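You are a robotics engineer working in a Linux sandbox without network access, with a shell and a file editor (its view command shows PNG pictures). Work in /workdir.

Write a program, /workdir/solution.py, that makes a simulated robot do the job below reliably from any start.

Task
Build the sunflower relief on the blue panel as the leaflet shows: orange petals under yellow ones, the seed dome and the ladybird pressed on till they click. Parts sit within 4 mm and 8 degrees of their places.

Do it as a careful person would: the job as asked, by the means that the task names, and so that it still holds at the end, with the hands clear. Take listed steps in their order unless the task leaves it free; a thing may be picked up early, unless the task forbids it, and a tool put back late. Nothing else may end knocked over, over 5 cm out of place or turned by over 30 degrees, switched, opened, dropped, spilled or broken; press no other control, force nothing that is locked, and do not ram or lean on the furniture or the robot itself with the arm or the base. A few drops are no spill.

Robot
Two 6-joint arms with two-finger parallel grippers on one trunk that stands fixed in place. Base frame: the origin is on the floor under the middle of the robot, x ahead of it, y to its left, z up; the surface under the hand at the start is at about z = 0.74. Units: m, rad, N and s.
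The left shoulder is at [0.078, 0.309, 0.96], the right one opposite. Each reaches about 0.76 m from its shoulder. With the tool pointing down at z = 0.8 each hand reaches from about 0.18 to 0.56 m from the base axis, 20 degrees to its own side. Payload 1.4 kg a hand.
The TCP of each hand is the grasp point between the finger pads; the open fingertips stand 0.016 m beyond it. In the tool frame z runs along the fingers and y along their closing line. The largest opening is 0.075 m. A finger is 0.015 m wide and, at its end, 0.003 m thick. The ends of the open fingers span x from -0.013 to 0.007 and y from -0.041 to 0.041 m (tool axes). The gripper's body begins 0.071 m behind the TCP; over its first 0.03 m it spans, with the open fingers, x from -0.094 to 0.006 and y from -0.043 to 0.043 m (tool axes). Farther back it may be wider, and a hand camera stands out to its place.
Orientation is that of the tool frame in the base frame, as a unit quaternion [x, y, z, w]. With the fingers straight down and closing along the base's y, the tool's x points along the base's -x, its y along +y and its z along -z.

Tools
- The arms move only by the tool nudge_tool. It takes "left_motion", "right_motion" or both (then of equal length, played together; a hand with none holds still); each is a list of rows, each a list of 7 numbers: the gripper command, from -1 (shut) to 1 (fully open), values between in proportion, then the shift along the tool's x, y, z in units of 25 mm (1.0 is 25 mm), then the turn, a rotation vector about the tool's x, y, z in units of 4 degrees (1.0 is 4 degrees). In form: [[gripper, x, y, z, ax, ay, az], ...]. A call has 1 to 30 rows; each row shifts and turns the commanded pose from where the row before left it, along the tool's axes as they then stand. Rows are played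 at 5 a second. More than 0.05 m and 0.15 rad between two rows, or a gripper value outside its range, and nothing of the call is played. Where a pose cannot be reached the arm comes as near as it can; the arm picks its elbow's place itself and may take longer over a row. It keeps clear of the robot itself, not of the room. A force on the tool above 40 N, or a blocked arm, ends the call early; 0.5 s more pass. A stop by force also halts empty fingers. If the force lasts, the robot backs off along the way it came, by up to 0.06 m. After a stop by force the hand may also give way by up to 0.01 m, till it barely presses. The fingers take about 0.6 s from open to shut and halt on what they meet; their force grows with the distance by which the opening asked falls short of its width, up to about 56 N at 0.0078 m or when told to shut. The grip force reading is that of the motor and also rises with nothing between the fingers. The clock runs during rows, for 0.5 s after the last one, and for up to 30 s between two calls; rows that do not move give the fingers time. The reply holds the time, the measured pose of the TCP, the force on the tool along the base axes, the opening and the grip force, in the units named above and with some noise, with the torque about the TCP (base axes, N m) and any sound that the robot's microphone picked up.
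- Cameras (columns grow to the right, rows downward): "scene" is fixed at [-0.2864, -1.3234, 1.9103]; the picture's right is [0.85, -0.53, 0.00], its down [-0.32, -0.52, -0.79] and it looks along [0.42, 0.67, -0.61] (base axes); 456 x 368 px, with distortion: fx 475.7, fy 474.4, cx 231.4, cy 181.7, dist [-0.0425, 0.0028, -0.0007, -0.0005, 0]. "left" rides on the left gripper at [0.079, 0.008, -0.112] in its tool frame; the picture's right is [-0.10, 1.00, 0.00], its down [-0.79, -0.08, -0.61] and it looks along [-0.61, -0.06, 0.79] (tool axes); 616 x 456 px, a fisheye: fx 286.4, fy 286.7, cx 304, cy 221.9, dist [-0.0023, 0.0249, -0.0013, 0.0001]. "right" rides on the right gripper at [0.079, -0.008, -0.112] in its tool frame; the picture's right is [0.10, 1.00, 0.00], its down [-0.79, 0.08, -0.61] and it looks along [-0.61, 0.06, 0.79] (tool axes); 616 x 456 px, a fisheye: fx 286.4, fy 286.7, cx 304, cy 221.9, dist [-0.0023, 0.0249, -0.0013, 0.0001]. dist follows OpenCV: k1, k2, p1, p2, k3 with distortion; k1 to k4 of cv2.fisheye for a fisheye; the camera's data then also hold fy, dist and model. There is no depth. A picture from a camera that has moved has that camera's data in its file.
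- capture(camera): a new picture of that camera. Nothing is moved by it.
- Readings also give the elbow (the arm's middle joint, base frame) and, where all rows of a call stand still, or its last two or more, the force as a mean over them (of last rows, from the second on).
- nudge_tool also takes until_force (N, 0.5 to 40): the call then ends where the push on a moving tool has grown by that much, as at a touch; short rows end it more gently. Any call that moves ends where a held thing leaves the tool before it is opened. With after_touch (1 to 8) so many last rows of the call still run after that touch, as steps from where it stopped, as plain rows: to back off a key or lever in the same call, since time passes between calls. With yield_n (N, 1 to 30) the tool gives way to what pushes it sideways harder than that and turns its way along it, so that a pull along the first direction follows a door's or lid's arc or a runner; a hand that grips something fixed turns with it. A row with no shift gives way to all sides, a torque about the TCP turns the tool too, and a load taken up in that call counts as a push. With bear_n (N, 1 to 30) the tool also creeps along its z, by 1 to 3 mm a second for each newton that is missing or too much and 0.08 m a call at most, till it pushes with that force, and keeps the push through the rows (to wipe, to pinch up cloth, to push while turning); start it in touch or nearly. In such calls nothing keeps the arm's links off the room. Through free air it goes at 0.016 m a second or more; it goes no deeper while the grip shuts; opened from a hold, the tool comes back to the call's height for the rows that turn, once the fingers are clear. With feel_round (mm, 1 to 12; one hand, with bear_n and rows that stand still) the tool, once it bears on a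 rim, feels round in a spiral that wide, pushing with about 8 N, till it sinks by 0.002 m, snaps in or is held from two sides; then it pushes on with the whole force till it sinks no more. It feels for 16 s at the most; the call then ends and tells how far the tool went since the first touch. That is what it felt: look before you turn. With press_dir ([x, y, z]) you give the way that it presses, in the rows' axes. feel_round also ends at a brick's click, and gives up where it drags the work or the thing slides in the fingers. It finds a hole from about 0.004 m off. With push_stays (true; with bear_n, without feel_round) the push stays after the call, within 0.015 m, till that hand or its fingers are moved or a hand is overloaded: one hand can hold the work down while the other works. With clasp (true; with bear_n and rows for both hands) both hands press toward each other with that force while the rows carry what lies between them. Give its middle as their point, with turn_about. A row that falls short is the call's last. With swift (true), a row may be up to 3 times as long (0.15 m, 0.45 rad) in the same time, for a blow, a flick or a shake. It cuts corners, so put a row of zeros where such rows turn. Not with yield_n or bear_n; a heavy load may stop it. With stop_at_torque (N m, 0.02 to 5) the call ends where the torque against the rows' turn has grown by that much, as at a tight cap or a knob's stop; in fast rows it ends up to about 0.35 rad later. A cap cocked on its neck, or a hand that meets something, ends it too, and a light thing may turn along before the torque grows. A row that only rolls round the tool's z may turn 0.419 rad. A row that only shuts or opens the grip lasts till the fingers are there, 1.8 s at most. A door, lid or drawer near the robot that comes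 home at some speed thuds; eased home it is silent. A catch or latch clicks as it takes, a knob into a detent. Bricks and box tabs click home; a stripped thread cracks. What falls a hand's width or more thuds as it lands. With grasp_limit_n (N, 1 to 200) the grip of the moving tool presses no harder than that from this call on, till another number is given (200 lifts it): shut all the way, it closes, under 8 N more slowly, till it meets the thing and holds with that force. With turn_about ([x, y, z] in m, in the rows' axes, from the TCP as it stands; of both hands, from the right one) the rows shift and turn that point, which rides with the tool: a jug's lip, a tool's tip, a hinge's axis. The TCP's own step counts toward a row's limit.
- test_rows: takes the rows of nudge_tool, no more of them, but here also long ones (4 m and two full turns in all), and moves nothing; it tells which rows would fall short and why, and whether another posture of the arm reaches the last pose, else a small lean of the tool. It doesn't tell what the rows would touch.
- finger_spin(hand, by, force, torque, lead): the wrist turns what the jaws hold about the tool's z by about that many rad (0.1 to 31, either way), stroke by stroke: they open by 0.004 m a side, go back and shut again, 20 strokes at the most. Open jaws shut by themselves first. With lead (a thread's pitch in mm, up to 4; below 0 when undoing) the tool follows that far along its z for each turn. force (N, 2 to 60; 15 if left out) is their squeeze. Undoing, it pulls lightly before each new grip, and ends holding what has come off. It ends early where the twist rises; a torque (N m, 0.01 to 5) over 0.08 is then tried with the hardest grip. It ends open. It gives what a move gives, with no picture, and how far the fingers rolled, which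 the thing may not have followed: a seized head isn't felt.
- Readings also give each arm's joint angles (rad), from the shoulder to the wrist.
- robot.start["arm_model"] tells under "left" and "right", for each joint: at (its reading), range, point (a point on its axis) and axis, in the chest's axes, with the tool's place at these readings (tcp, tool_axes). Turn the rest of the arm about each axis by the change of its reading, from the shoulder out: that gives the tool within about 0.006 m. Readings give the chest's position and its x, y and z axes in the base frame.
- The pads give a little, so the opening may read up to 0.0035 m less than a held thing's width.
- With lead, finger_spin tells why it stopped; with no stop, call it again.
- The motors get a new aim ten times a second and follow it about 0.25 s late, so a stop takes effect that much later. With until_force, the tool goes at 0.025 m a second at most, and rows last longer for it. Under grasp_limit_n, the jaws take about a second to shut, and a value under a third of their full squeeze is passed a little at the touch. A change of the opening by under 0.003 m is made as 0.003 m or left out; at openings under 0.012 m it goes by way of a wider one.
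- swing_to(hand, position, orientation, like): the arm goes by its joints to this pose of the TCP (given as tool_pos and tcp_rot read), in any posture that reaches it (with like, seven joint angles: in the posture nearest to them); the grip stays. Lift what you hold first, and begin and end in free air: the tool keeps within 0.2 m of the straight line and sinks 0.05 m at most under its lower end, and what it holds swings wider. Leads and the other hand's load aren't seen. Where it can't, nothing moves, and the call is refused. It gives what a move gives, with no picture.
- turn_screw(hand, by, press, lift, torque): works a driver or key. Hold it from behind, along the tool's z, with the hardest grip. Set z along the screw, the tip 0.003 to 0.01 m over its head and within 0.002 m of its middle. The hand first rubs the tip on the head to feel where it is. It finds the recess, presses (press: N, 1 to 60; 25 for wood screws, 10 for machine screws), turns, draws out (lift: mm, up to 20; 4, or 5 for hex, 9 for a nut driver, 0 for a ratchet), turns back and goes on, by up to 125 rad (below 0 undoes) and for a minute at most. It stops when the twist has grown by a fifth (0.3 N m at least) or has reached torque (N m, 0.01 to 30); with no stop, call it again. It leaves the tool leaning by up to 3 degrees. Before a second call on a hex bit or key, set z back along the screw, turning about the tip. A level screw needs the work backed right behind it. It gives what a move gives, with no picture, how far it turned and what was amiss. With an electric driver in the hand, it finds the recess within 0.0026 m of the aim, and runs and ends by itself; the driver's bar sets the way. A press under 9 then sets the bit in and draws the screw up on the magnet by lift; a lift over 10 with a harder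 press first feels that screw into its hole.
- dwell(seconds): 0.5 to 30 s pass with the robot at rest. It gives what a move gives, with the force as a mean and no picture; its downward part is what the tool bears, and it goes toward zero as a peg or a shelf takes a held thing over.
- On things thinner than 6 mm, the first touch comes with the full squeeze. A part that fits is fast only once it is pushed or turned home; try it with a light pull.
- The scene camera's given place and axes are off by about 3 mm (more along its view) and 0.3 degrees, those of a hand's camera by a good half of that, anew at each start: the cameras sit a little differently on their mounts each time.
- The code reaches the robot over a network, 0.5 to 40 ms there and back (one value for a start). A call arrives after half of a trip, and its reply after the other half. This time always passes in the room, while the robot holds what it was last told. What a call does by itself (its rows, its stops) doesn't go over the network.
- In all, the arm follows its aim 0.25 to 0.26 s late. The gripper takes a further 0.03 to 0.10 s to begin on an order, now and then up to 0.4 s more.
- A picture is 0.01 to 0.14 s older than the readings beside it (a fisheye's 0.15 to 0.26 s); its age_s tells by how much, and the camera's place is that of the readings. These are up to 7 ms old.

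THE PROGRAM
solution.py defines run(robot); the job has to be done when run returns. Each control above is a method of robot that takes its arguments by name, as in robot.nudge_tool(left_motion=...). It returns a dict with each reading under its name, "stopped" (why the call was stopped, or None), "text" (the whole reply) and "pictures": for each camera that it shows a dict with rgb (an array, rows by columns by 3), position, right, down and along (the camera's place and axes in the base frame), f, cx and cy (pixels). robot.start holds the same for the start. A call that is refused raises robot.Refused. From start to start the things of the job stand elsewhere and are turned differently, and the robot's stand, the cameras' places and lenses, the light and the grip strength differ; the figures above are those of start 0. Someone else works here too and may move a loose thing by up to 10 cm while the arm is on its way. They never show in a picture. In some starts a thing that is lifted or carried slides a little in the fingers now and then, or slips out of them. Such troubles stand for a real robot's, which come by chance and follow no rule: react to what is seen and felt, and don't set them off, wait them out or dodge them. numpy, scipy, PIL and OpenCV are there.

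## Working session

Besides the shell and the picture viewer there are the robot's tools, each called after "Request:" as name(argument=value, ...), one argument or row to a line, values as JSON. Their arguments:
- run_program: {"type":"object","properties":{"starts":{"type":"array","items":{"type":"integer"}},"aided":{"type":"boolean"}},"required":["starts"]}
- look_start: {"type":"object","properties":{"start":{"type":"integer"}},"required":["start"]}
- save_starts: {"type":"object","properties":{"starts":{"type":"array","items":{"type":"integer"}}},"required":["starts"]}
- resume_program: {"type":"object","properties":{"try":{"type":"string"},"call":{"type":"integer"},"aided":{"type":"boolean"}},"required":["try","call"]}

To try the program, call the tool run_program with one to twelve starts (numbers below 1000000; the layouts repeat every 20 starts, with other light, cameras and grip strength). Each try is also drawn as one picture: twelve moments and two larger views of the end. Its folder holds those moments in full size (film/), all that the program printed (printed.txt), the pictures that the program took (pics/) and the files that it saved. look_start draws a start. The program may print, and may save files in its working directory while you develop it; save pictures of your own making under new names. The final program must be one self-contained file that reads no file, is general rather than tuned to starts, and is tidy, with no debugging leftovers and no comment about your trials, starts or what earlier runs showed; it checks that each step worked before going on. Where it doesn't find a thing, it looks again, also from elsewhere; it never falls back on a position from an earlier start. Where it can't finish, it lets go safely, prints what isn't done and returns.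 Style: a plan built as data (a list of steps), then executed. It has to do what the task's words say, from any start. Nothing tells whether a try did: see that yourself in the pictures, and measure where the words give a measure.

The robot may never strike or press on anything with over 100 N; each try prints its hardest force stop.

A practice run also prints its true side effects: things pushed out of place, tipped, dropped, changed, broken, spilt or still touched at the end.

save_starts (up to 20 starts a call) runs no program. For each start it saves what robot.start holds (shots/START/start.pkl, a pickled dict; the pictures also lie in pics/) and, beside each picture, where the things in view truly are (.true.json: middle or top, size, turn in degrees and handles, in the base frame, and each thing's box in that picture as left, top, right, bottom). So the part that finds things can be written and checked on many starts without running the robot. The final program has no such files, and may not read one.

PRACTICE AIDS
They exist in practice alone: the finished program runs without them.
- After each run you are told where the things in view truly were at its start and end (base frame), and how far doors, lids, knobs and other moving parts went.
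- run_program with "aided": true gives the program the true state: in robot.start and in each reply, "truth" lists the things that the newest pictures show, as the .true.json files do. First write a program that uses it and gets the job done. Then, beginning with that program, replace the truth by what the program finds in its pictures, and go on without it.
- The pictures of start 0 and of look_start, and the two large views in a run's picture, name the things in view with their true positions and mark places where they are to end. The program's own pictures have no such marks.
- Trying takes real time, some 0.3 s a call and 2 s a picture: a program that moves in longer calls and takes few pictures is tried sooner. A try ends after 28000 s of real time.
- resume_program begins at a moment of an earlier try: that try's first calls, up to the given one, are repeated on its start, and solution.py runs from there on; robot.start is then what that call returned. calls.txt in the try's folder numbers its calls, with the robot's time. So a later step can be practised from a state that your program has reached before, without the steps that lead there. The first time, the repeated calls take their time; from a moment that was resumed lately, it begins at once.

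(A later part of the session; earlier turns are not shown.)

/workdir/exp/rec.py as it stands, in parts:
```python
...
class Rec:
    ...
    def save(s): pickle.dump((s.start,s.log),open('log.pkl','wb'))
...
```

```bash
cd /workdir; cat src/d_arm*; cat src/a_geom*
```

```text
# ---------------------------------------------------------------- arms

# Joints, the same for both arms: heading, shoulder, elbow, wrist pitch, wrist lean and roll.
UPPER_ARM, FOREARM, FOREARM_KINK = 264.0, np.hypot(245, 60), np.arctan2(60, 245)
SHOULDER_OUT, WRIST_DROP, WRIST_TO_TCP = 20.0, 74.0, np.array([44, 0, 166.3])
LOWEST = np.array([-2.5, -1.53, 0.25, -1.53, -1.53, -2.05])
HIGHEST = np.array([2.5, 2.05, 2.8, 1.53, 1.53, 2.05])
STIFFNESS = np.array([80e3, 80e3, 80e3, 10e3, 10e3, 10e3])  # N mm per rad
FULL_OPENING = 75.0
SHELF_MIDDLE, SHELF_HALF, ROOT_RADIUS = np.array([0, 0, 825.5]), np.array([154, 428, 28]), 60  # the robot's own body


class Trouble(Exception):
    """Something didn't go as meant, so the builder has to look again and plan anew."""


def attitude(heading, pitch, lean, roll):
    return turn([0, 0, heading]) @ turn([0, -pitch, 0]) @ turn([lean, 0, 0]) @ DOWN @ turn([0, 0, roll])


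class Arm:
    """One arm. Its methods take and give true poses: the readings, put right by its calibration."""

    def __init__(self, robot, side):
        self.robot, self.side = robot, side
        self.root = np.array([60.0, 300.0 if side == 'left' else -300.0, 960.0])
        self.errors = np.zeros(7)  # of the six joint readings and of the height
        self.gain = np.ones(3, np.float32)  # of the camera's colours
        self.clicked = False
        self.take(robot.start)
        self.aim, self.opening = self.read, FULL_OPENING
        self.lens = self.lens_as_read = inv(self.read) @ View(robot.start['pictures'][side]).cam

    def take(self, reply):
        value = lambda name: reply[f'{self.side}_{name}']
        self.read = frame(Rotation.from_quat(value('tcp_rot')).as_matrix(), np.array(value('tool_pos')) * 1e3)
        self.width, self.angles = value('width') * 1e3, value('joint angles')
        self.force = np.array(reply.get(f'{self.side}_mean force', value('ft_force')))
        self.clicked |= any(sound in str(reply.get('heard')) for sound in ('snap', 'click'))

    def links(self, joints):
        """The places of the elbow and the wrist, and the tool's pose."""
        heading, shoulder, elbow, wrist, lean, roll = joints
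        pitch = np.pi - shoulder - elbow - FOREARM_KINK - wrist
        way = lambda slope: np.array([np.sin(slope) * np.cos(heading), np.sin(slope) * np.sin(heading), np.cos(slope)])
        middle = self.root + SHOULDER_OUT * way(np.pi / 2) + UPPER_ARM * way(shoulder)
        end = middle + FOREARM * way(shoulder + elbow)
        rot = attitude(heading, pitch, lean, roll)
        return middle, end, frame(rot, end + WRIST_DROP * way(np.pi - pitch) + rot @ WRIST_TO_TCP)

    def joints(self, pose):
        """The joints that give this pose; the elbow's angle is negative where the arm is too short."""
        wrist = pose[:3, 3] - pose[:3, :3] @ WRIST_TO_TCP - self.root
        heading = np.arctan2(wrist[1], wrist[0])
        along = turn([0, 0, -heading]) @ pose[:3, 2]
        lean, pitch = np.arcsin(along[1]), np.arctan2(along[0], -along[2])
        out = np.hypot(*wrist[:2]) - WRIST_DROP * np.sin(pitch) - SHOULDER_OUT
        up = wrist[2] + WRIST_DROP * np.cos(pitch)
        cosine = (out ** 2 + up ** 2 - UPPER_ARM ** 2 - FOREARM ** 2) / (2 * UPPER_ARM * FOREARM)
        elbow = np.arccos(max(cosine, -1)) if cosine < 1 else 1 - cosine
        shoulder = np.arctan2(out, up) - np.arctan2(FOREARM * np.sin(elbow), UPPER_ARM + FOREARM * np.cos(elbow))
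        x = attitude(heading, pitch, lean, 0).T @ pose[:3, 0]
        return np.array([heading, shoulder, elbow, np.pi - pitch - shoulder - elbow - FOREARM_KINK, lean,
                         np.arctan2(x[1], x[0])])

    def posed(self, readings, nudge=0.0):
        """The tool's true pose when the joints read so."""
        errors = self.errors + nudge
        return raised(self.links(readings + errors[:6])[2], errors[6])

    def truly(self, read, nudge=0.0):
        return self.posed(self.joints(read), nudge)

    def readings(self, pose):
        """What the joints read when the tool truly has this pose."""
        return self.joints(raised(pose, -self.errors[6])) - self.errors[:6]

    def room(self, pose):
        """How far (rad) the joints stay from their limits at this pose."""
        joints = self.readings(pose)
        return min((joints - LOWEST).min(), (HIGHEST - joints).min())

    def intrusion(self, pose, balls):
        """How far these balls, which ride on the tool, come within the margin that the arm keeps from the robot's body."""
        middles = apply(self.links(self.readings(pose))[2], balls[:, :3])
        beyond = abs(middles - SHELF_MIDDLE) - SHELF_HALF
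        to_shelf = np.linalg.norm(beyond.clip(0), axis=1) + beyond.max(1).clip(None, 0)
        to_root = np.linalg.norm((middles - self.root)[:, :2], axis=1) - ROOT_RADIUS
        return (balls[:, 3] + 4 - np.minimum(to_shelf, to_root)).max()

    @property
    def pose(self):
        return self.truly(self.read)

    @property
    def lag(self):
        """How far the joints rest behind their aim."""
        return self.joints(self.aim) - self.joints(self.read)

    def posture(self, heading, radius, height, pitch=0.0, lean=0.0, roll=0.0):
        """The tool's pose from its place around the arm's root and its attitude in degrees."""
        place = [*(self.root[:2] + radius * np.array([np.cos(heading * DEG), np.sin(heading * DEG)])), height]
        return frame(attitude(*np.radians([heading, pitch, lean, roll])), place)

    def path(self, start, joints, stride):
        """Poses along a joint move, which is bent to change its height evenly; a short one is made straight."""
        first, end = self.joints(start), self.links(joints)[2]
        length = np.linalg.norm(end[:3, 3] - start[:3, 3])
        count = int(max(1.2 * length / stride, np.linalg.norm(joints - first) / 0.1) + 1)
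        even = slice(0 if length < 150 else 2, 3)
        for share in np.arange(1, count + 1) / count:
            pose = self.links(first + share * (joints - first))[2]
            pose[even, 3] = start[even, 3] + share * (end[even, 3] - start[even, 3])
            yield pose

    def row(self, aim):
        step, self.aim = untwist(inv(self.aim) @ aim), aim
        return [2 * self.opening / FULL_OPENING - 1, *(step[:3] / 25).tolist(), *(step[3:] / DEG / 4).tolist()]

    def call(self, control, **arguments):
        try:
            return getattr(self.robot, control)(**arguments)
        except self.robot.Refused as refusal:
            raise Trouble(f'{control} was refused: {refusal}') from None

    def play(self, rows, rest):
        """Plays the rows and lets the arm come to rest."""
        rows = rows + [self.row(self.aim)] * rest
        for first in range(0, len(rows), 30):
            reply = self.call('nudge_tool', **{f'{self.side}_motion': rows[first:first + 30]})
            self.take(reply)
            if reply['stopped'] or 'out of reach' in reply['text']:
                self.take(self.call('dwell', seconds=1.0))
                self.aim = self.read
                raise Trouble(f'the {self.side} arm stopped: {reply["stopped"] or "out of reach"}')

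    def give(self, pose, force):
        """How far the soft joints have to be aimed beyond this pose for the fingertips to exert this force (N)."""
        joints = self.readings(pose)
        tips = np.array([apply(self.posed(joints, nudge), [0, 0, 17]) for nudge in np.eye(7) * 1e-4])
        return (tips[:6] - apply(self.posed(joints), [0, 0, 17])) @ force / 1e-4 / STIFFNESS

    def move(self, *poses, stride=30.0, lag=0.0, force=(0, 0, 0), rest=2):
        """Through these poses at so many mm a row, with the joints aimed beyond them by the lag and for the force."""
        aims = (self.readings(pose) + lag + self.give(pose, force) for pose in poses)
        self.play([self.row(aim) for joints in aims for aim in self.path(self.aim, joints, stride)], rest)

    def feel_round(self):
        """Bears down lightly and feels round till the part in the hand sinks."""
        down = (self.aim[:3, :3].T @ [0, 0, -1]).tolist()
        rows = {f'{self.side}_motion': [self.row(self.aim)] * 3}
        reply = self.call('nudge_tool', **rows, bear_n=5, feel_round=4, press_dir=down)
        log('feel', str(reply['stopped'])[30:90], [v for k, v in reply.items() if 'first touch' in k])
        self.take(reply)
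        self.restate_aim()

    def set_opening(self, opening):
        self.opening = float(np.clip(opening, 0, FULL_OPENING))
        self.play([], rest=3)

    def restate_aim(self):
        """Gives the arm its present pose outright, for a stop or a press leaves its aim unknown."""
        self.aim = self.read
        self.take(self.call('swing_to', hand=self.side, position=(self.aim[:3, 3] / 1e3).tolist(), like=list(self.angles),
                            orientation=Rotation.from_matrix(self.aim[:3, :3]).as_quat().tolist()))

    def look(self):
        view = View(self.call('capture', camera=self.side)['pictures'][self.side], self.gain)
        view.arm, view.read, view.width = self, view.cam @ inv(self.lens_as_read), round(self.width * 4) / 4
        return self.register(view)

    def register(self, view):
        """Gives a view the camera's pose and the hand as the calibration now has them."""
        view.tool = self.truly(view.read)
        view.cam, view.hand = view.tool @ self.lens, (hand_model(view.width), view.tool)
        return view

"""Builds the sunflower relief with two arms, guided by the hand cameras.

Lengths are in mm, poses are 4x4 matrices in the base frame. Every thing has a model made of convex
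solids; its pose is found by laying the model's outline on the edges in a picture.
"""
from collections import Counter, namedtuple
from functools import lru_cache
from itertools import product

import cv2
import numpy as np
from scipy.optimize import linprog
from scipy.spatial import ConvexHull
from scipy.spatial.transform import Rotation

DEG = np.pi / 180


# ---------------------------------------------------------------- geometry

def frame(rot=np.eye(3), pos=(0, 0, 0)):
    pose = np.eye(4)
    pose[:3, :3], pose[:3, 3] = rot, pos
    return pose


def turn(vector):
    return cv2.Rodrigues(np.array(vector, float))[0]


def inv(pose):
    return frame(pose[:3, :3].T, -pose[:3, :3].T @ pose[:3, 3])


def apply(pose, points):
    return np.asarray(points) @ pose[:3, :3].T + pose[:3, 3]


def flat(x=0.0, y=0.0, z=0.0, yaw=0.0):
    """A level pose; yaw in degrees."""
    return frame(turn([0, 0, yaw * DEG]), [x, y, z])


def twist(six):
    return frame(turn(six[3:]), six[:3])


def untwist(pose):
    return np.r_[pose[:3, 3], Rotation.from_matrix(pose[:3, :3]).as_rotvec()]


def adjoint(pose):
    """Carries a twist from the pose's own frame into the frame that it is given in."""
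    rot = pose[:3, :3]
    return np.block([[rot, np.cross(pose[:3, 3], rot.T).T], [np.zeros((3, 3)), rot]])


def yaw_of(pose):
    return np.arctan2(pose[1, 0] - pose[0, 1], pose[0, 0] + pose[1, 1]) / DEG


def tilt_of(pose):
    return np.arccos(np.clip(pose[2, 2], -1, 1)) / DEG


def raised(pose, height):
    return flat(z=height) @ pose


def levelled(pose, height):
    return flat(pose[0, 3], pose[1, 3], height, yaw_of(pose))


def apart(a, b):
    """Distance between two poses as seen from above."""
    return np.linalg.norm(a[:2, 3] - b[:2, 3])


def unit(vector):
    return vector / (np.linalg.norm(vector, axis=-1, keepdims=True) + 1e-12)


def spread(x, y, z, about_x, about_y, about_z):
    """Standard deviations of a pose along and about its own axes, from mm and degrees."""
    return np.array([x, y, z, about_x * DEG, about_y * DEG, about_z * DEG])
```

```bash
cd /workdir; cat src/e_world*
```

```text
# ---------------------------------------------------------------- what lies where

class Thing:
    """A thing at one place.

    evidence: the outline points seen of it there. tries: the moves begun on it. astray: it lies on top of other things.
    """

    def __init__(self, kind, pose, astray=False):
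        self.kind, self.pose, self.astray, self.evidence, self.tries = kind, pose, astray, 0, Counter()

    def reluctance(self, way):
        """The cost of trying this thing again, most of all in the same way."""
        return self.tries[way] + 0.3 * sum(self.tries.values())

    def matches(self, kind, pose, gate):
        turned = abs(yaw_of(inv(self.pose) @ kind.like(pose, self.pose)))
        return kind is self.kind and apart(pose, self.pose) < gate and turned < (3 if kind is PANEL else 20)

    def clashes(self, other):
        """Whether the two take up the same room."""
        if apart(self.pose, other.pose) > self.kind.radius + other.kind.radius:
            return False
        points = apply(inv(other.pose) @ self.pose, self.kind.points * [0.8, 0.6, 0] + [0, 0, self.kind.height / 2])
        return any(((points @ solid.planes[:, :3].T + solid.planes[:, 3]).max(1) < -1).any()
                   for solid in other.kind.model.solids)


# A thing as one picture had it: the arm and its reading, the thing's pose from the camera and how sure that is.
Sighting = namedtuple('Sighting', 'arm read thing seen info')


def check_part(view, kind, guess, others, sigma=spread(6, 6, 3, 0.7, 0.7, 15)):
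    """The fit of such a part near the guess, the right way round, if the picture bears it out."""
    yaws = range(0, 360, 45) if kind is LADYBIRD else range(0, kind.symmetry or 1, 180)
    fits = [view.fit(kind.model, guess @ flat(yaw=yaw), others, sigma, (7, 4, 2, 2)) for yaw in yaws]
    if kind is LADYBIRD:
        fits = [by_pattern(view, fit, others) for fit in fits if fit.count]

    def merit(fit):
        if kind is LADYBIRD:
            return fit.support + view.ladybird_likeness(fit.pose, others)
        return fit.support + (view.slot_depth(kind, fit.pose, others) if kind.slot else 0)

    return max((fit for fit in fits if fit.support > 0.65 and fit.count > 12), key=merit, default=None)


def by_pattern(view, fit, others):
    """A fit of the ladybird, with its turn taken from its markings."""
    for yaws in (range(-24, 25, 6), range(-6, 7)):
        way = max((fit.pose @ flat(yaw=yaw) for yaw in yaws), key=lambda way: view.ladybird_likeness(way, others))
        fit = view.fit(LADYBIRD.model, way, others, spread(3, 3, 2, 0.7, 0.7, 0.3), (4, 2, 2))
    return fit


class Bench:
    """The panel and the parts as last seen, and the calibration of the arms that comes from seeing them."""

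    def __init__(self, arms):
        self.arms, self.panel, self.relief = arms, None, PANEL.model
        self.loose, self.gone, self.sightings, self.survey = [], [], [], []
        self.accounted = []  # the things that the survey's pictures are known to show
        self.clutter = self.kit_area = None

    def scene(self, view, panel=None):
        return [view.hand, (self.relief, self.panel.pose if panel is None else panel)]

    def add_to_relief(self, kind, pose):
        solids = [Solid(apply(pose, solid.points), solid.colour) for solid in kind.model.solids]
        self.relief = Model(self.relief.solids + solids, self.relief.lines)

    def track_panel(self, view, guess, others=(), reaches=(12, 7, 4, 2, 2)):
        fit = view.fit(self.relief, guess, [view.hand, *others], spread(5, 5, 4, 1, 1, 1), reaches)
        log('panel', round(fit.support, 2), fit.count)
        return fit if fit.support > 0.58 and fit.count > 100 else None

    def search_panel(self, view, others=()):
        """Looks for the panel anywhere in the view."""
        fits, scene = [], [view.hand, *others]
        for guess in PlanView(view, scene, PANEL_Z, 4.0).guesses(PANEL, gaps=11):
            rough = view.fit(SLAB, raised(guess, PANEL_Z), scene, spread(30, 30, 20, 5, 5, 8), (30, 20, 12, 7, 4)).pose
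            fits += [self.track_panel(view, way, others) for way in (rough, rough @ flat(yaw=180))]
        return max(filter(None, fits), key=lambda fit: fit.count, default=None)

    def find_panel(self, view, others=(), gate=10):
        """The panel's pose in this view, or None. Its place is entered anew if it has been moved."""
        fit = (self.panel and self.track_panel(view, self.panel.pose, others)) or self.search_panel(view, others)
        if fit is None:
            return None
        if not self.panel or (gate and not self.panel.matches(PANEL, fit.pose, gate)):
            self.enter_panel(fit.pose)
        self.note(view, self.panel, fit)
        return fit.pose

    def enter_panel(self, pose):
        self.panel, before = Thing(PANEL, levelled(pose, PANEL_Z)), self.panel
        self.panel.tries = before.tries if before else self.panel.tries

    def search_parts(self, view, plan, others):
        """Every part that the view shows clearly on the table."""
        fits = [(kind, check_part(view, kind, raised(guess, TABLE_Z), others))
                for kind in PARTS for guess in plan.guesses(kind)]
        return [(kind, fit) for kind, fit in fits if fit]

    def note(self, view, thing, fit):
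        pose = thing.kind.like(fit.pose, thing.pose)
        turned = adjoint(inv(fit.pose) @ pose)
        self.sightings.append(Sighting(view.arm, view.read, thing, inv(view.cam) @ pose, turned.T @ fit.info @ turned))
        thing.evidence += fit.count

    def enter(self, view, kind, fit, gate=12):
        """Notes a part that was seen, as a known one if one lay there."""
        thing = next((thing for thing in self.loose if thing.matches(kind, fit.pose, gate) and not thing.astray), None)
        if thing is None:
            thing = Thing(kind, levelled(fit.pose, TABLE_Z))
            thing.tries = next((old.tries for old in self.gone if old.matches(kind, fit.pose, 20)), thing.tries)
            self.loose.append(thing)
        self.note(view, thing, fit)
        return thing

    def strike_off(self, thing):
        """Takes a part for gone from its place; should it turn up there again, what was tried on it still counts."""
        self.loose = [other for other in self.loose if other is not thing]
        self.gone.insert(0, thing)

    def weed(self, first=None):
        """Of parts that take up the same room, keeps the one that was seen best."""
        kept = []
        for thing in sorted(self.loose, key=lambda thing: (thing is not first, -thing.evidence)):
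            if not any(thing.clashes(other) or other.clashes(thing) for other in kept):
                kept.append(thing)
        self.loose = kept

    def observe(self, view, panel):
        """Brings the loose parts up to date with a view, and gives the fits of those that it shows."""
        others = self.scene(view, panel)
        plan = PlanView(view, others, TABLE_Z + 5, 2.0)
        seen = {self.enter(view, kind, fit): fit for kind, fit in self.search_parts(view, plan, others)}
        self.loose = [thing for thing in self.loose if thing in seen or not plan.lacks(thing.kind, thing.pose)]
        return seen

    def find_stray(self, view, panel, kind):
        """The fit of a part that has come to lie on the panel or on other parts, if the view shows one. Enters it."""
        as_seen = np.eye(4) if panel is None else panel @ inv(self.panel.pose)
        known = [thing for thing in self.loose if thing.astray and thing.kind is kind]
        self.loose = [thing for thing in self.loose if thing not in known]
        scene = self.scene(view, panel) + [(thing.kind.model, as_seen @ thing.pose) for thing in self.loose]
        plan, terrain, fits = PlanView(view, [view.hand], PANEL_Z + 12, 2.0), Terrain(self), []
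        plan.set_against(scene, kind.model.solids[0].colour)
        eye = view.cam[:3, 3]
        for guess, height in product(plan.guesses(kind, gaps=5), TABLE_Z + np.arange(6, 40, 8)):
            share = (eye[2] - height - 0.6 * kind.height) / (eye[2] - PANEL_Z - 12)
            place = flat(*(eye + share * (guess[:3, 3] - eye))[:2], height, yaw_of(guess))
            rest = as_seen @ terrain.settle(kind, inv(as_seen) @ place)
            if abs(rest[2, 3] - height) < 7 and (inv(as_seen) @ rest)[2, 3] > TABLE_Z + 2 and tilt_of(rest) < 40:
                for start in (rest, levelled(rest, height)):
                    fits.append(check_part(view, kind, start, scene, spread(5, 5, 3, 5, 5, 12)))
        fit = max(filter(None, fits), key=lambda fit: fit.support ** 2 * fit.count, default=None)
        if fit:
            stray = known[0] if known else Thing(kind, None, astray=True)
            stray.pose, stray.evidence, known = inv(as_seen) @ fit.pose, stray.evidence + fit.count, [stray]
            log('stray', stray.pose[:3, 3], round(yaw_of(stray.pose)), round(tilt_of(stray.pose)), round(fit.support, 2), fit.count)
        self.loose += known
        return fit

    def likeliest(self, kind):
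        return sorted((thing for thing in self.loose if thing.kind is kind), key=lambda thing: (not thing.astray, -thing.evidence))

    def beyond_kit(self, pose):
        """How far the pose is outside the area over which the kit is laid out."""
        return -cv2.pointPolygonTest(cv2.convexHull(self.kit_area[:, :2].astype(np.float32)), pose[:2, 3].tolist(), True)

    def at_hand(self, kind):
        """The parts of this kind, likeliest first, without look-alikes that are part of the clutter."""
        things = [thing for thing in self.likeliest(kind) if Terrain.read(self.clutter, thing.pose[:3, 3]) < TABLE_Z + 20]
        return sorted(things, key=lambda thing: not thing.astray and self.beyond_kit(thing.pose) > 40)

    def calibrate(self, rounds=3):
        """Solves for the arms' errors and the things' places so that all sightings agree."""
        things = {thing: 14 + 3 * i for i, thing in enumerate(dict.fromkeys(seen.thing for seen in self.sightings))}
        prior = np.r_[np.tile([0.015] * 3 + [0.04] * 3 + [3.0], 2), np.tile([1e3, 1e3, 0.2], len(things))] ** -2.0
        for _ in range(rounds):
            normal, stances = np.diag(prior), {}
            pull = -prior * np.r_[self.arms[0].errors, self.arms[1].errors, np.zeros(3 * len(things))]
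            for arm, read, thing, seen, info in self.sightings:
                if id(read) not in stances:
                    tool = arm.truly(read)
                    stances[id(read)] = tool, np.stack([untwist(inv(tool) @ arm.truly(read, nudge)) / 1e-4
                                                        for nudge in np.eye(7) * 1e-4], 1)
                tool, motions = stances[id(read)]
                lever = adjoint(inv(thing.pose) @ tool)
                slope = np.c_[-lever @ motions, np.eye(6)[:, [0, 1, 5]]]
                play = lever * spread(0.8, 0.8, 0.8, 0.2, 0.2, 0.2)
                weight = np.linalg.inv(np.linalg.inv(info + 1e-3 * np.eye(6)) + play @ play.T)
                miss = untwist(inv(thing.pose) @ tool @ arm.lens @ seen)
                weight /= 1 + miss @ weight @ miss / 20
                at = np.r_[7 * self.arms.index(arm) + np.arange(7), things[thing] + np.arange(3)]
                normal[np.ix_(at, at)] += slope.T @ weight @ slope
                pull[at] += slope.T @ weight @ miss
            step = np.linalg.solve(normal, pull)
            for arm, change in zip(self.arms, step[:14].reshape(2, 7)):
                arm.errors = arm.errors + change
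            for thing, (x, y, yaw) in zip(things, step[14:].reshape(-1, 3)):
                thing.pose = thing.pose @ flat(x, y, 0, yaw / DEG)

    def calibrate_lens(self, arm):
        """Finds the camera's place on the hand from the fingers' outlines."""
        for reaches in ((12, 8, 5, 3), (3, 2)):
            info, pull = np.eye(3) / 25, np.zeros(3)
            for view in (arm.register(view) for view in self.survey if view.arm is arm):
                others = self.scene(view)[1:] if self.panel else []
                fit = view.fit(*view.hand, others, spread(4, 4, 4, 0.05, 0.05, 0.05), reaches)
                if fit.support > 0.5:
                    info += fit.info[:3, :3]
                    pull += fit.info[:3, :3] @ (inv(view.tool) @ fit.pose)[:3, 3]
            arm.lens = frame(pos=-np.linalg.solve(info, pull)) @ arm.lens

    def balance(self, arm):
        """Evens out the brightness and the colour cast of this arm's pictures, by the table's grey."""
        views = [view for view in self.survey if view.arm is arm]
        gain = (COLOURS[GREY] / np.median([view.table_colour() for view in views], 0)).astype(np.float32)
        arm.gain = arm.gain * gain
        for view in views:
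            view.rgb *= gain

    def study(self, views):
        """Finds the panel and the parts in the views of a survey and calibrates the arms on them."""
        self.survey += views
        for arm in self.arms:
            self.balance(arm)
            self.calibrate_lens(arm)
        waiting = list(self.survey)
        for view in self.survey * 2:
            if view in waiting and self.find_panel(view.arm.register(view), gate=None) is not None:
                waiting.remove(view)
                self.calibrate()
        if not self.panel:
            return
        for arm in self.arms:
            self.calibrate_lens(arm)
        self.calibrate()
        found, of_panel = [], self.sightings
        for view in self.survey:
            others = self.scene(view.arm.register(view))
            found += [(view, kind, fit._replace(pose=inv(view.cam) @ fit.pose))
                      for kind, fit in self.search_parts(view, PlanView(view, others, TABLE_Z + 5, 2.0), others)]
        for gate in (25, 18):
            self.loose, self.sightings = [], list(of_panel)
            for view, kind, fit in sorted(found, key=lambda entry: -entry[2].count):
                self.enter(view, kind, fit._replace(pose=view.arm.register(view).cam @ fit.pose), gate)
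            self.calibrate()
        self.weed()
        seen = Counter(sighting.thing for sighting in self.sightings)
        self.accounted = [self.panel, *(thing for kind in PARTS for thing in self.likeliest(kind)[:kind.count] if seen[thing] > 1)]
        self.kit_area = np.vstack([apply(self.panel.pose, PANEL.points), *(thing.pose[:3, 3] for thing in self.accounted)])

    def known(self):
        """The models and poses of the kit's things as the survey found them, made up with the likeliest others."""
        things = list(self.accounted)
        for kind in PARTS:
            lacking = kind.count - sum(thing.kind is kind for thing in things)
            things += [thing for thing in self.likeliest(kind) if thing not in things][:lacking]
        return [(thing.kind.model, thing.pose) for thing in things]

    def map_clutter(self):
        """Heights of all else on the bench: what the survey's pictures can't show to be empty."""
        votes = [view.arm.register(view).clutter_votes(self.known()) for view in self.survey]
        x, y = np.meshgrid(*(start + MAP_GRID * np.arange(1.5, cells, 4) for start, cells in zip(MAP_CORNER, MAP_CELLS)))
        heights, solid = np.full(x.shape, TABLE_Z, np.float32), np.ones(x.shape, bool)
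        for z in TABLE_Z + np.arange(6, 300, 12):
            if solid.any():
                points = level(np.c_[x[solid], y[solid]], z)[None]
                solid[solid] = sum(sample(vote, view.project(points), cv2.INTER_NEAREST)[0]
                                   for view, vote in zip(self.survey, votes)) > 0
                heights[solid] = z + 6
        self.clutter = cv2.resize(heights, MAP_CELLS, interpolation=cv2.INTER_NEAREST)


MAP_CORNER, MAP_GRID, MAP_CELLS = np.array([0, -800]), 2.0, (500, 760)


class Terrain:
    """The heights of everything on the bench, with one thing left out if wanted."""

    def __init__(self, bench, but=None):
        bodies = [] if but is bench.panel else [(bench.relief, bench.panel.pose)]
        bodies += [(thing.kind.model, thing.pose) for thing in bench.loose if thing is not but]
        solids = [apply(pose, solid.points) for model, pose in bodies for solid in model.solids]
        heights = np.zeros_like(bench.clutter)
        for points in sorted(solids, key=lambda points: points[:, 2].max()):
            paint(heights, self.cells(points), points[:, 2].max())
        self.heights = np.maximum(heights, bench.clutter)
        self.wary = np.maximum(heights, TABLE_Z + 1.25 * (bench.clutter - TABLE_Z))  # thin tops escape the pictures

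    @staticmethod
    def cells(points):
        return (points[..., :2] - MAP_CORNER) / MAP_GRID

    @staticmethod
    def read(image, points):
        cells = Terrain.cells(points).round().astype(int).clip(0, np.array(MAP_CELLS) - 1)
        return image[cells[..., 1], cells[..., 0]]

    def overlap(self, points):
        """How far the lowest of the points is under the surface; negative if all are clear."""
        return float((self.read(self.heights, points) - points[..., 2]).max())

    def settle(self, kind, pose):
        """The pose in which a part at this place and turn comes to rest on what lies under it."""
        pose, base = levelled(pose, 0), kind.underside * 0.85
        under = self.read(self.heights, apply(pose, base))
        along, across, height = linprog([0, 0, 1], -base - [0, 0, 1], -under, bounds=(None, None)).x
        return raised(pose, height) @ frame(turn(np.arctan([across, -along, 0])))

    def free_spots(self, kind, area, margin):
        """Poses within the area at which such a part and the fingers beside it have a margin all round."""
        inside = np.zeros(self.heights.shape, np.uint8)
        paint(inside, self.cells(area), 1)
        room = MAP_GRID * cv2.distanceTransform((self.heights <= TABLE_Z).astype(np.uint8), cv2.DIST_L2, 3)
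        places = MAP_CORNER + MAP_GRID * 8 * np.argwhere(inside[::8, ::8])[:, ::-1]
        grip, width = kind.grips[0]
        outline = np.vstack([kind.points[kind.points[:, 2] < 1.5], apply(grip, np.outer([1, -1], [0, width / 2 + 6, 0]))])
        for yaw in range(0, kind.symmetry or 1, 20):
            clear = self.read(room, places[:, None] + apply(flat(yaw=yaw), outline)[:, :2]).min(1) >= margin
            yield from (flat(x, y, TABLE_Z, yaw) for x, y in places[clear])
```

```bash
cd /workdir; tail -22 runs/023_start9/log.txt; tail -25 runs/023_start9/calls.txt | cut -c1-220; ls runs/023_start9/pics | tail; ls runs/023_start9/film
```

```text
295 panel 0.98 734
295 hand [ 1.7  0.  -0.9 -0.1 -0.   0. ] 0.78 46 29.5
297 panel 0.96 767
297 hand [ 1.7 -0.1 -0.6  0.1 -0.2  0.6] 0.85 58 29.5
297 miss [ 0.1 -0.8 21.6] 0.96 767 [-0.8 -0.2  1. ]
299 panel 0.95 755
299 hand [ 1.7  0.1 -0.6  0.1 -0.3  0.3] 0.78 65 29.5
299 miss [ 0.2 -0.  11.6] 0.95 755 [-0.  -0.2  1. ]
302 panel 0.93 712
302 hand [ 1.5  0.  -0.5 -0.1 -0.1  0.3] 0.63 50 29.5
302 slid? [ 2.1  0.1 -0.3  0.   0.4  0.2] 0.74 64
302 miss [-1.   0.1 -0.5] 0.93 712 [ 0.2 -0.1  3.1]
309 panel 0.94 820
309 left [ 0.1 -0.1  0.4  0.4 -1.5 -0.3] 0.81 65
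309 == orange petal drag left -784 0.3 0.58 [679.7 182.1] [541.1 102.1]
314 panel 1.0 0
317 touch [-4.8 -0.1 -9.1] [ 2.6 -1.   3.4]
318 pulled [-138.6  -80.     0. ] [-1.2  7.3 -8.2] [4.3 0.9 1.9]
321 panel 0.8 194
323 panel 0.89 447
323 search orange petal
325 !! Not done: 1 x orange petal, 6 x yellow petal, 1 x seed ring, 1 x seed dome, 1 x ladybird
301 475.4 s nudge_tool
302 475.4 s capture
303 477.3 s nudge_tool
304 478.4 s nudge_tool
305 479.8 s nudge_tool
306 480.9 s nudge_tool
307 482.0 s nudge_tool
308 483.5 s nudge_tool
309 483.5 s capture
310 490.4 s nudge_tool
311 491.7 s nudge_tool
312 498.9 s nudge_tool
313 502.6 s nudge_tool
314 502.6 s capture
315 505.7 s nudge_tool
316 507.7 s nudge_tool
317 510.6 s nudge_tool
318 517.1 s nudge_tool
319 519.9 s nudge_tool
320 521.4 s nudge_tool
321 521.4 s capture
322 525.9 s nudge_tool
323 525.9 s capture
324 536.0 s nudge_tool
325 539.3 s nudge_tool
342_right.json
342_right.png
350_right.json
350_right.png
355_left.json
355_left.png
363_left.json
363_left.png
365_left.json
365_left.png
00_0s.png
01_24s.png
02_47s.png
03_81s.png
04_106s.png
05_135s.png
06_175s.png
07_224s.png
08_286s.png
09_362s.png
10_456s.png
11_539s.png
```

```bash
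cd /workdir; cat dev/ds.py | head -30; python - <<'E'
from PIL import Image
ims=[Image.open(f'runs/023_start9/pics/{n}_left.png') for n in (355,363,365)]
ims.append(Image.open('runs/023_start9/film/11_539s.png').resize((616,456)))
M=Image.new('RGB',(1232,912))
for i,im in enumerate(ims): M.paste(im,((i%2)*616,(i//2)*456))
M.save('v/a.png')
E
```

```text
from lib import *
import pickle,time,sys
np.set_printoptions(precision=2,suppress=True,linewidth=170)
par5,poses5=pickle.load(open('/workdir/dev/cal5.pkl','rb'))
def tpose(t):
    if 'panel' in t['name']: return flat(t['centre'][0]*1e3,t['centre'][1]*1e3,752,t['yaw']+90)
    return flat(t['centre'][0]*1e3,t['centre'][1]*1e3,740,t['yaw']+90*('stem' in t['name']))
def dataset(s):
    st,L=pickle.load(open(f'/workdir/runs/005_start{s}/log.pkl','rb'))
    P=tpose([t for t in st['truth'] if 'panel' in t['name']][0]); out=[]
    for i,(r,k) in enumerate(L):
        v=View(k['pictures']['right']); v.read=v.cam; v.cam=P@inv(poses5[s,i]); v.r=r; out.append(v)
    return st,P,out
def tile(v,M,w=(45,25),sc=7,g=1.3):
    gx,gy=np.meshgrid(np.arange(-w[0],w[0],1/sc),np.arange(w[1],-w[1],-1/sc)); return np.clip(sample(v.rgb,v.project(apply(M,np.stack([gx,gy,0*gx],-1))),cv2.INTER_CUBIC)*g,0,255).astype(np.uint8)[...,::-1].copy()
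def crop(v,p,r=25,sc=6,gam=.7,pts=None):
    u=v.project(np.array(p,float)); M=np.array([[1/sc,0,u[0]-r],[0,1/sc,u[1]-r]])
    im=cv2.warpAffine(v.rgb,M,(2*r*sc,2*r*sc),flags=cv2.INTER_CUBIC|cv2.WARP_INVERSE_MAP)
    im=(255*(im.clip(0,255)/255)**gam).astype(np.uint8)[...,::-1].copy()
    if pts is not None:
        for q in (v.project(pts)-u+r)*sc: cv2.circle(im,(int(round(q[0])),int(round(q[1]))),1,(255,0,255),-1)
    return im[::-1,::-1]
def mont(tiles,n,out='/workdir/v/a.png'):
    tiles=list(tiles)
    while len(tiles)%n: tiles.append(tiles[0]*0)
    cv2.imwrite(out,np.vstack([np.hstack(tiles[i:i+n]) for i in range(0,len(tiles),n)]))
def handmask(v):
    cv2.fillPoly(v.free,[np.array([[222,165],[242,165],[232,295],[362,300],[362,178],[385,178],[485,300],[430,456],[170,456],[105,300]])],0)
class Replay:
    def __init__(s,path): s.start,s.log=pickle.load(open(path,'rb')); s.i=0
```

View /workdir/v/a.png

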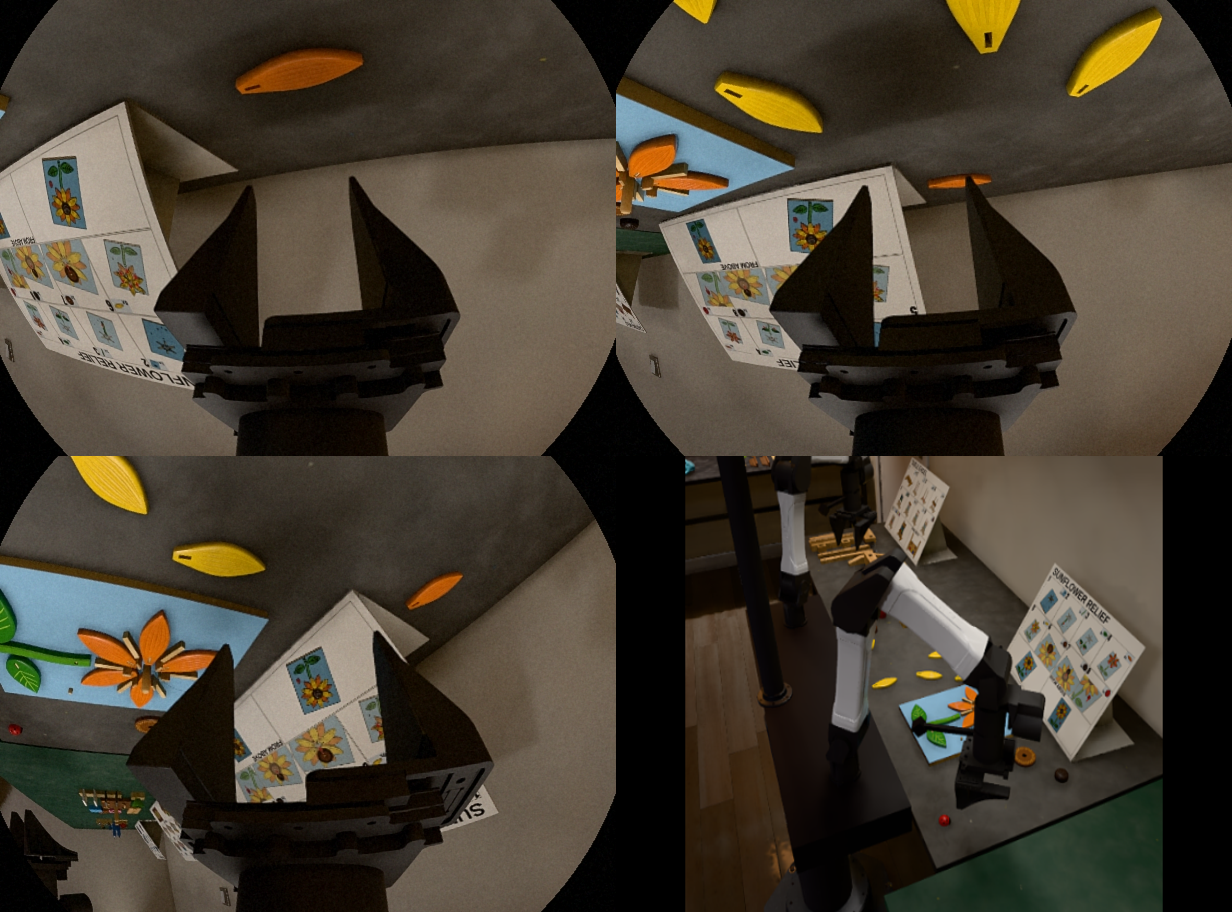

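```bash
cd /workdir/dev; cat p3.py; cat sv.py; cat rp.py; cat p4.py
```

```text
from sv import *
B=bench(sys.argv[1]); B.map_clutter(); x,y,x2,y2=map(float,sys.argv[2:6]); th=min(B.loose,key=lambda t:apart(t.pose,flat(x,y)))
th.pose[:2,3]=x2,y2; B.loose=[th]
step=[s for s in PLAN if s.kind is th.kind][0]; P=Planner(B,th.kind,[Thing(th.kind,p) for p in step.seats]); T=Terrain(B,but=th)
L=[]; t0=time.time()
for t,ways in P.touches(th,T):
    tool=th.pose@t.grip; pts=apply(tool,hand_points(0.2)); d=T.read(T.heights,pts)-pts[:,2]
    L.append((round(strain(t.arm,tool),2),round(t.cost,2),t.arm.side,ways,round(tilt_of(tool)),tool[:3,3].round(),round(d.max()),pts[d.argmax()].round(),T.read(T.heights,pts)[d.argmax()]))
print(len(L),sum(l[0]<9 for l in L),time.time()-t0)
for l in sorted(L,key=lambda l:(l[0]==np.inf,l[1],l[6]))[:14]: print(*l)
for m in sorted(P.drags(th,T),key=lambda m:m.cost)[:5]: print(m.cost,m.take.cost,m.leave.cost,m.leave.pose[:2,3],time.time()-t0)
print((T.heights[(800+170)//2:(800+300)//2:4,540//2:700//2:4]-740).astype(int))
# caches studied surveys
from m8 import *
import os
def bench(name):
    f=f'/tmp/B_{name}.pkl'
    if not os.path.exists(f):
        p=path(int(name)) if name.isdigit() else glob.glob(f'../runs/{name}/log.pkl')[0]
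        robot,arms,B,views=surveyed(p); B.study(views)
        for a in arms: a.robot=None
        class P(pickle.Pickler):
            def persistent_id(s,o): return o.name if isinstance(o,Kind) else 'relief' if o is PANEL.model else None
        P(open(f,'wb')).dump(B)
    class U(pickle.Unpickler):
        def persistent_load(s,n): return PANEL.model if n=='relief' else K[n]
    B=U(open(f,"rb")).load()
    for t in B.loose: t.astray=False
    return B
def mapimg(B):
    h=Terrain(B).heights; im=cv2.applyColorMap((np.sqrt((h-740).clip(0,250)/250)*255).astype(np.uint8),cv2.COLORMAP_JET)
    return np.transpose(im,(1,0,2))[::-1,::-1][70:430,130:730].copy()
if __name__=='__main__':
    for n in sys.argv[1:]: bench(n)
# replay a logged run through the current solution up to a call; returns the builder. Calls are matched by index.
import sys,pickle,glob,importlib.util,numpy as np,cv2
class Done(BaseException): pass
class Play:
    Refused=RuntimeError
    def __init__(s,start,log,stop): s.start,s.log,s.i,s.stop=start,log,0,stop
    def __getattr__(s,n):
        def f(**k):
            if s.i>=s.stop: raise Done
            m,kk,r=s.log[s.i]; assert m==n,(s.i,m,n); s.i+=1; return r
        return f
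def module(run):
    d=glob.glob(f'/workdir/runs/{run}')[0]; spec=importlib.util.spec_from_file_location('sol',d+'/solution.py'); S=importlib.util.module_from_spec(spec); sys.modules['sol']=S; spec.loader.exec_module(S); return S,d
def states(run,calls):
    """state at the given captures of a run, by replaying with that run's own program"""
    S,d=module(run); start,log=pickle.load(open(d+'/log.pkl','rb')); R=Play(start,log,max(calls)+1); out={}; Bs=[]
    S.log=S.print=lambda *a:None
    init=S.Builder.__init__; look=S.Arm.look
    def i2(s,r): init(s,r); Bs.append(s)
    def l2(a):
        i=R.i; v=look(a); b=Bs[0]
        if i in calls: out[i]=dict(pic=log[i][2]['pictures'][a.side],gain=a.gain,cam=v.cam,tool=v.tool,width=v.width,panel=b.panel,bpanel=b.bench.panel and b.bench.panel.pose,grip=b.held and b.held.grip,
            relief=[(s.points,s.colour,s.traced) for s in b.bench.relief.solids],loose=[(t.kind.name,t.pose) for t in b.bench.loose],truth=log[i][2].get('truth'))
        return v
    S.Builder.__init__=i2; S.Arm.look=l2
    try: S.job(R)
    except Done: pass
    except AssertionError as e: print('diverged',e)
    return out
if __name__=='__main__':
    pickle.dump(states(sys.argv[1],set(range(2000))),open(f'/tmp/S_{sys.argv[1]}.pkl','wb'))
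# far parts with noisy drags
from sv import *
rng=np.random.default_rng(1)
B=bench(sys.argv[1]); B.map_clutter(); x,y=map(float,sys.argv[2:4]); th0=min(B.loose,key=lambda t:apart(t.pose,flat(x,y)))
step=[s for s in PLAN if s.kind is th0.kind][0]
for trial in range(int(sys.argv[4])):
    th=Thing(th0.kind,th0.pose.copy()); out=[]; B.loose=[th]
    for n in range(9):
        m=Planner(B,th.kind,[Thing(th.kind,step.seats[trial%6])]).next_move()
        if m is None: out.append('NONE'); break
        if m.action!='drag': out.append(m.action); break
        p=m.take.pose.copy(); p[:2,3]+=(m.leave.pose-m.take.pose)[:2,3]*rng.uniform(.6,1.1)+rng.normal(0,4,2); p=p@flat(yaw=rng.normal(0,15))
        out.append(f'{m.take.arm.side[0]}[{m.take.cost:.1f},{m.cost-m.leave.cost-2.5:.1f}]>{p[0,3]:.0f},{p[1,3]:.0f}'); th=Thing(th.kind,p); B.loose=[th]
    print(sys.argv[1],*out,flush=True)
```

```bash
cd /workdir/dev; export OMP_NUM_THREADS=1 OPENBLAS_NUM_THREADS=1; time python p3.py 023_start9 684 160 748 99
```

```text
1110 94 0.5285425186157227
0.56 1.96 left [240] 120 [747. 137. 754.] -2 [761. 140. 742.] 740.0
0.56 2.25 left [210] 120 [747. 137. 754.] 1 [645.  63. 799.] 800.0
0.51 2.33 left [240] 120 [744. 145. 754.] -2 [758. 148. 742.] 740.0
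0.59 2.41 left [240] 125 [744. 145. 755.] -2 [757. 149. 742.] 740.0
1.16 2.57 left [240] 130 [749. 137. 758.] -3 [758. 135. 743.] 740.0
0.85 2.67 left [240] 130 [746. 145. 758.] -3 [755. 143. 743.] 740.0
1.16 2.85 left [210] 130 [749. 137. 758.] -3 [758. 135. 743.] 740.0
0.65 inf left [240] 125 [748. 137. 755.] 26 [639.  51. 822.] 848.0
0.65 inf left [210] 125 [748. 137. 755.] 26 [639.  51. 822.] 848.0
0.63 inf left [240] 120 [752. 131. 754.] 27 [643.  49. 821.] 848.0
0.62 inf left [180] 120 [751. 130. 754.] 27 [642.  48. 821.] 848.0
0.48 inf left [240] 120 [744. 147. 754.] 48 [682.  61. 824.] 872.0
0.82 inf left [240] 125 [753. 131. 755.] 158 [644.  45. 822.] 980.0
0.79 inf left [180] 125 [752. 130. 755.] 163 [649.  46. 829.] 992.0
[[0 0 0 0 0 0 0 0 0 0 0 0 0 0 0 0 0 0 0 0]
 [0 0 0 0 0 0 0 0 0 0 0 0 0 0 0 0 0 0 0 0]
 [0 0 0 0 0 0 0 0 0 0 0 0 0 0 0 0 0 0 0 0]
 [0 0 0 0 0 0 0 0 0 0 0 0 0 0 0 0 0 0 0 0]
 [0 0 0 0 0 0 0 0 0 0 0 0 0 0 0 0 0 0 0 0]
 [0 0 0 0 0 0 0 0 0 0 0 0 0 0 0 0 0 0 0 0]
 [0 0 0 0 0 0 0 0 0 0 0 0 0 0 0 0 0 0 0 0]
 [0 0 0 0 0 0 0 0 0 0 0 0 0 0 0 0 0 0 0 0]
 [0 0 0 0 0 0 0 0 0 0 0 0 0 0 0 0 0 0 0 0]
 [0 0 0 0 0 0 0 0 0 0 0 0 0 0 0 0 0 0 0 0]
 [0 0 0 0 0 0 0 0 0 0 0 0 0 0 0 0 0 0 0 0]
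 [0 0 0 0 0 0 0 0 0 0 0 0 0 0 0 0 0 0 0 0]
 [0 0 0 0 0 0 0 0 0 0 0 0 0 0 0 0 0 0 0 0]
 [0 0 0 0 0 0 0 0 0 0 0 0 0 0 0 0 0 0 0 0]
 [0 0 0 0 0 0 0 0 0 0 0 0 0 0 0 0 0 0 0 0]
 [0 0 0 0 0 0 0 0 0 0 0 0 0 0 0 0 0 0 0 0]
 [0 0 0 0 0 0 0 0 0 0 0 0 0 0 0 0 0 0 0 0]]
real	0m12.801s
user	0m12.501s
sys	0m0.292s
```

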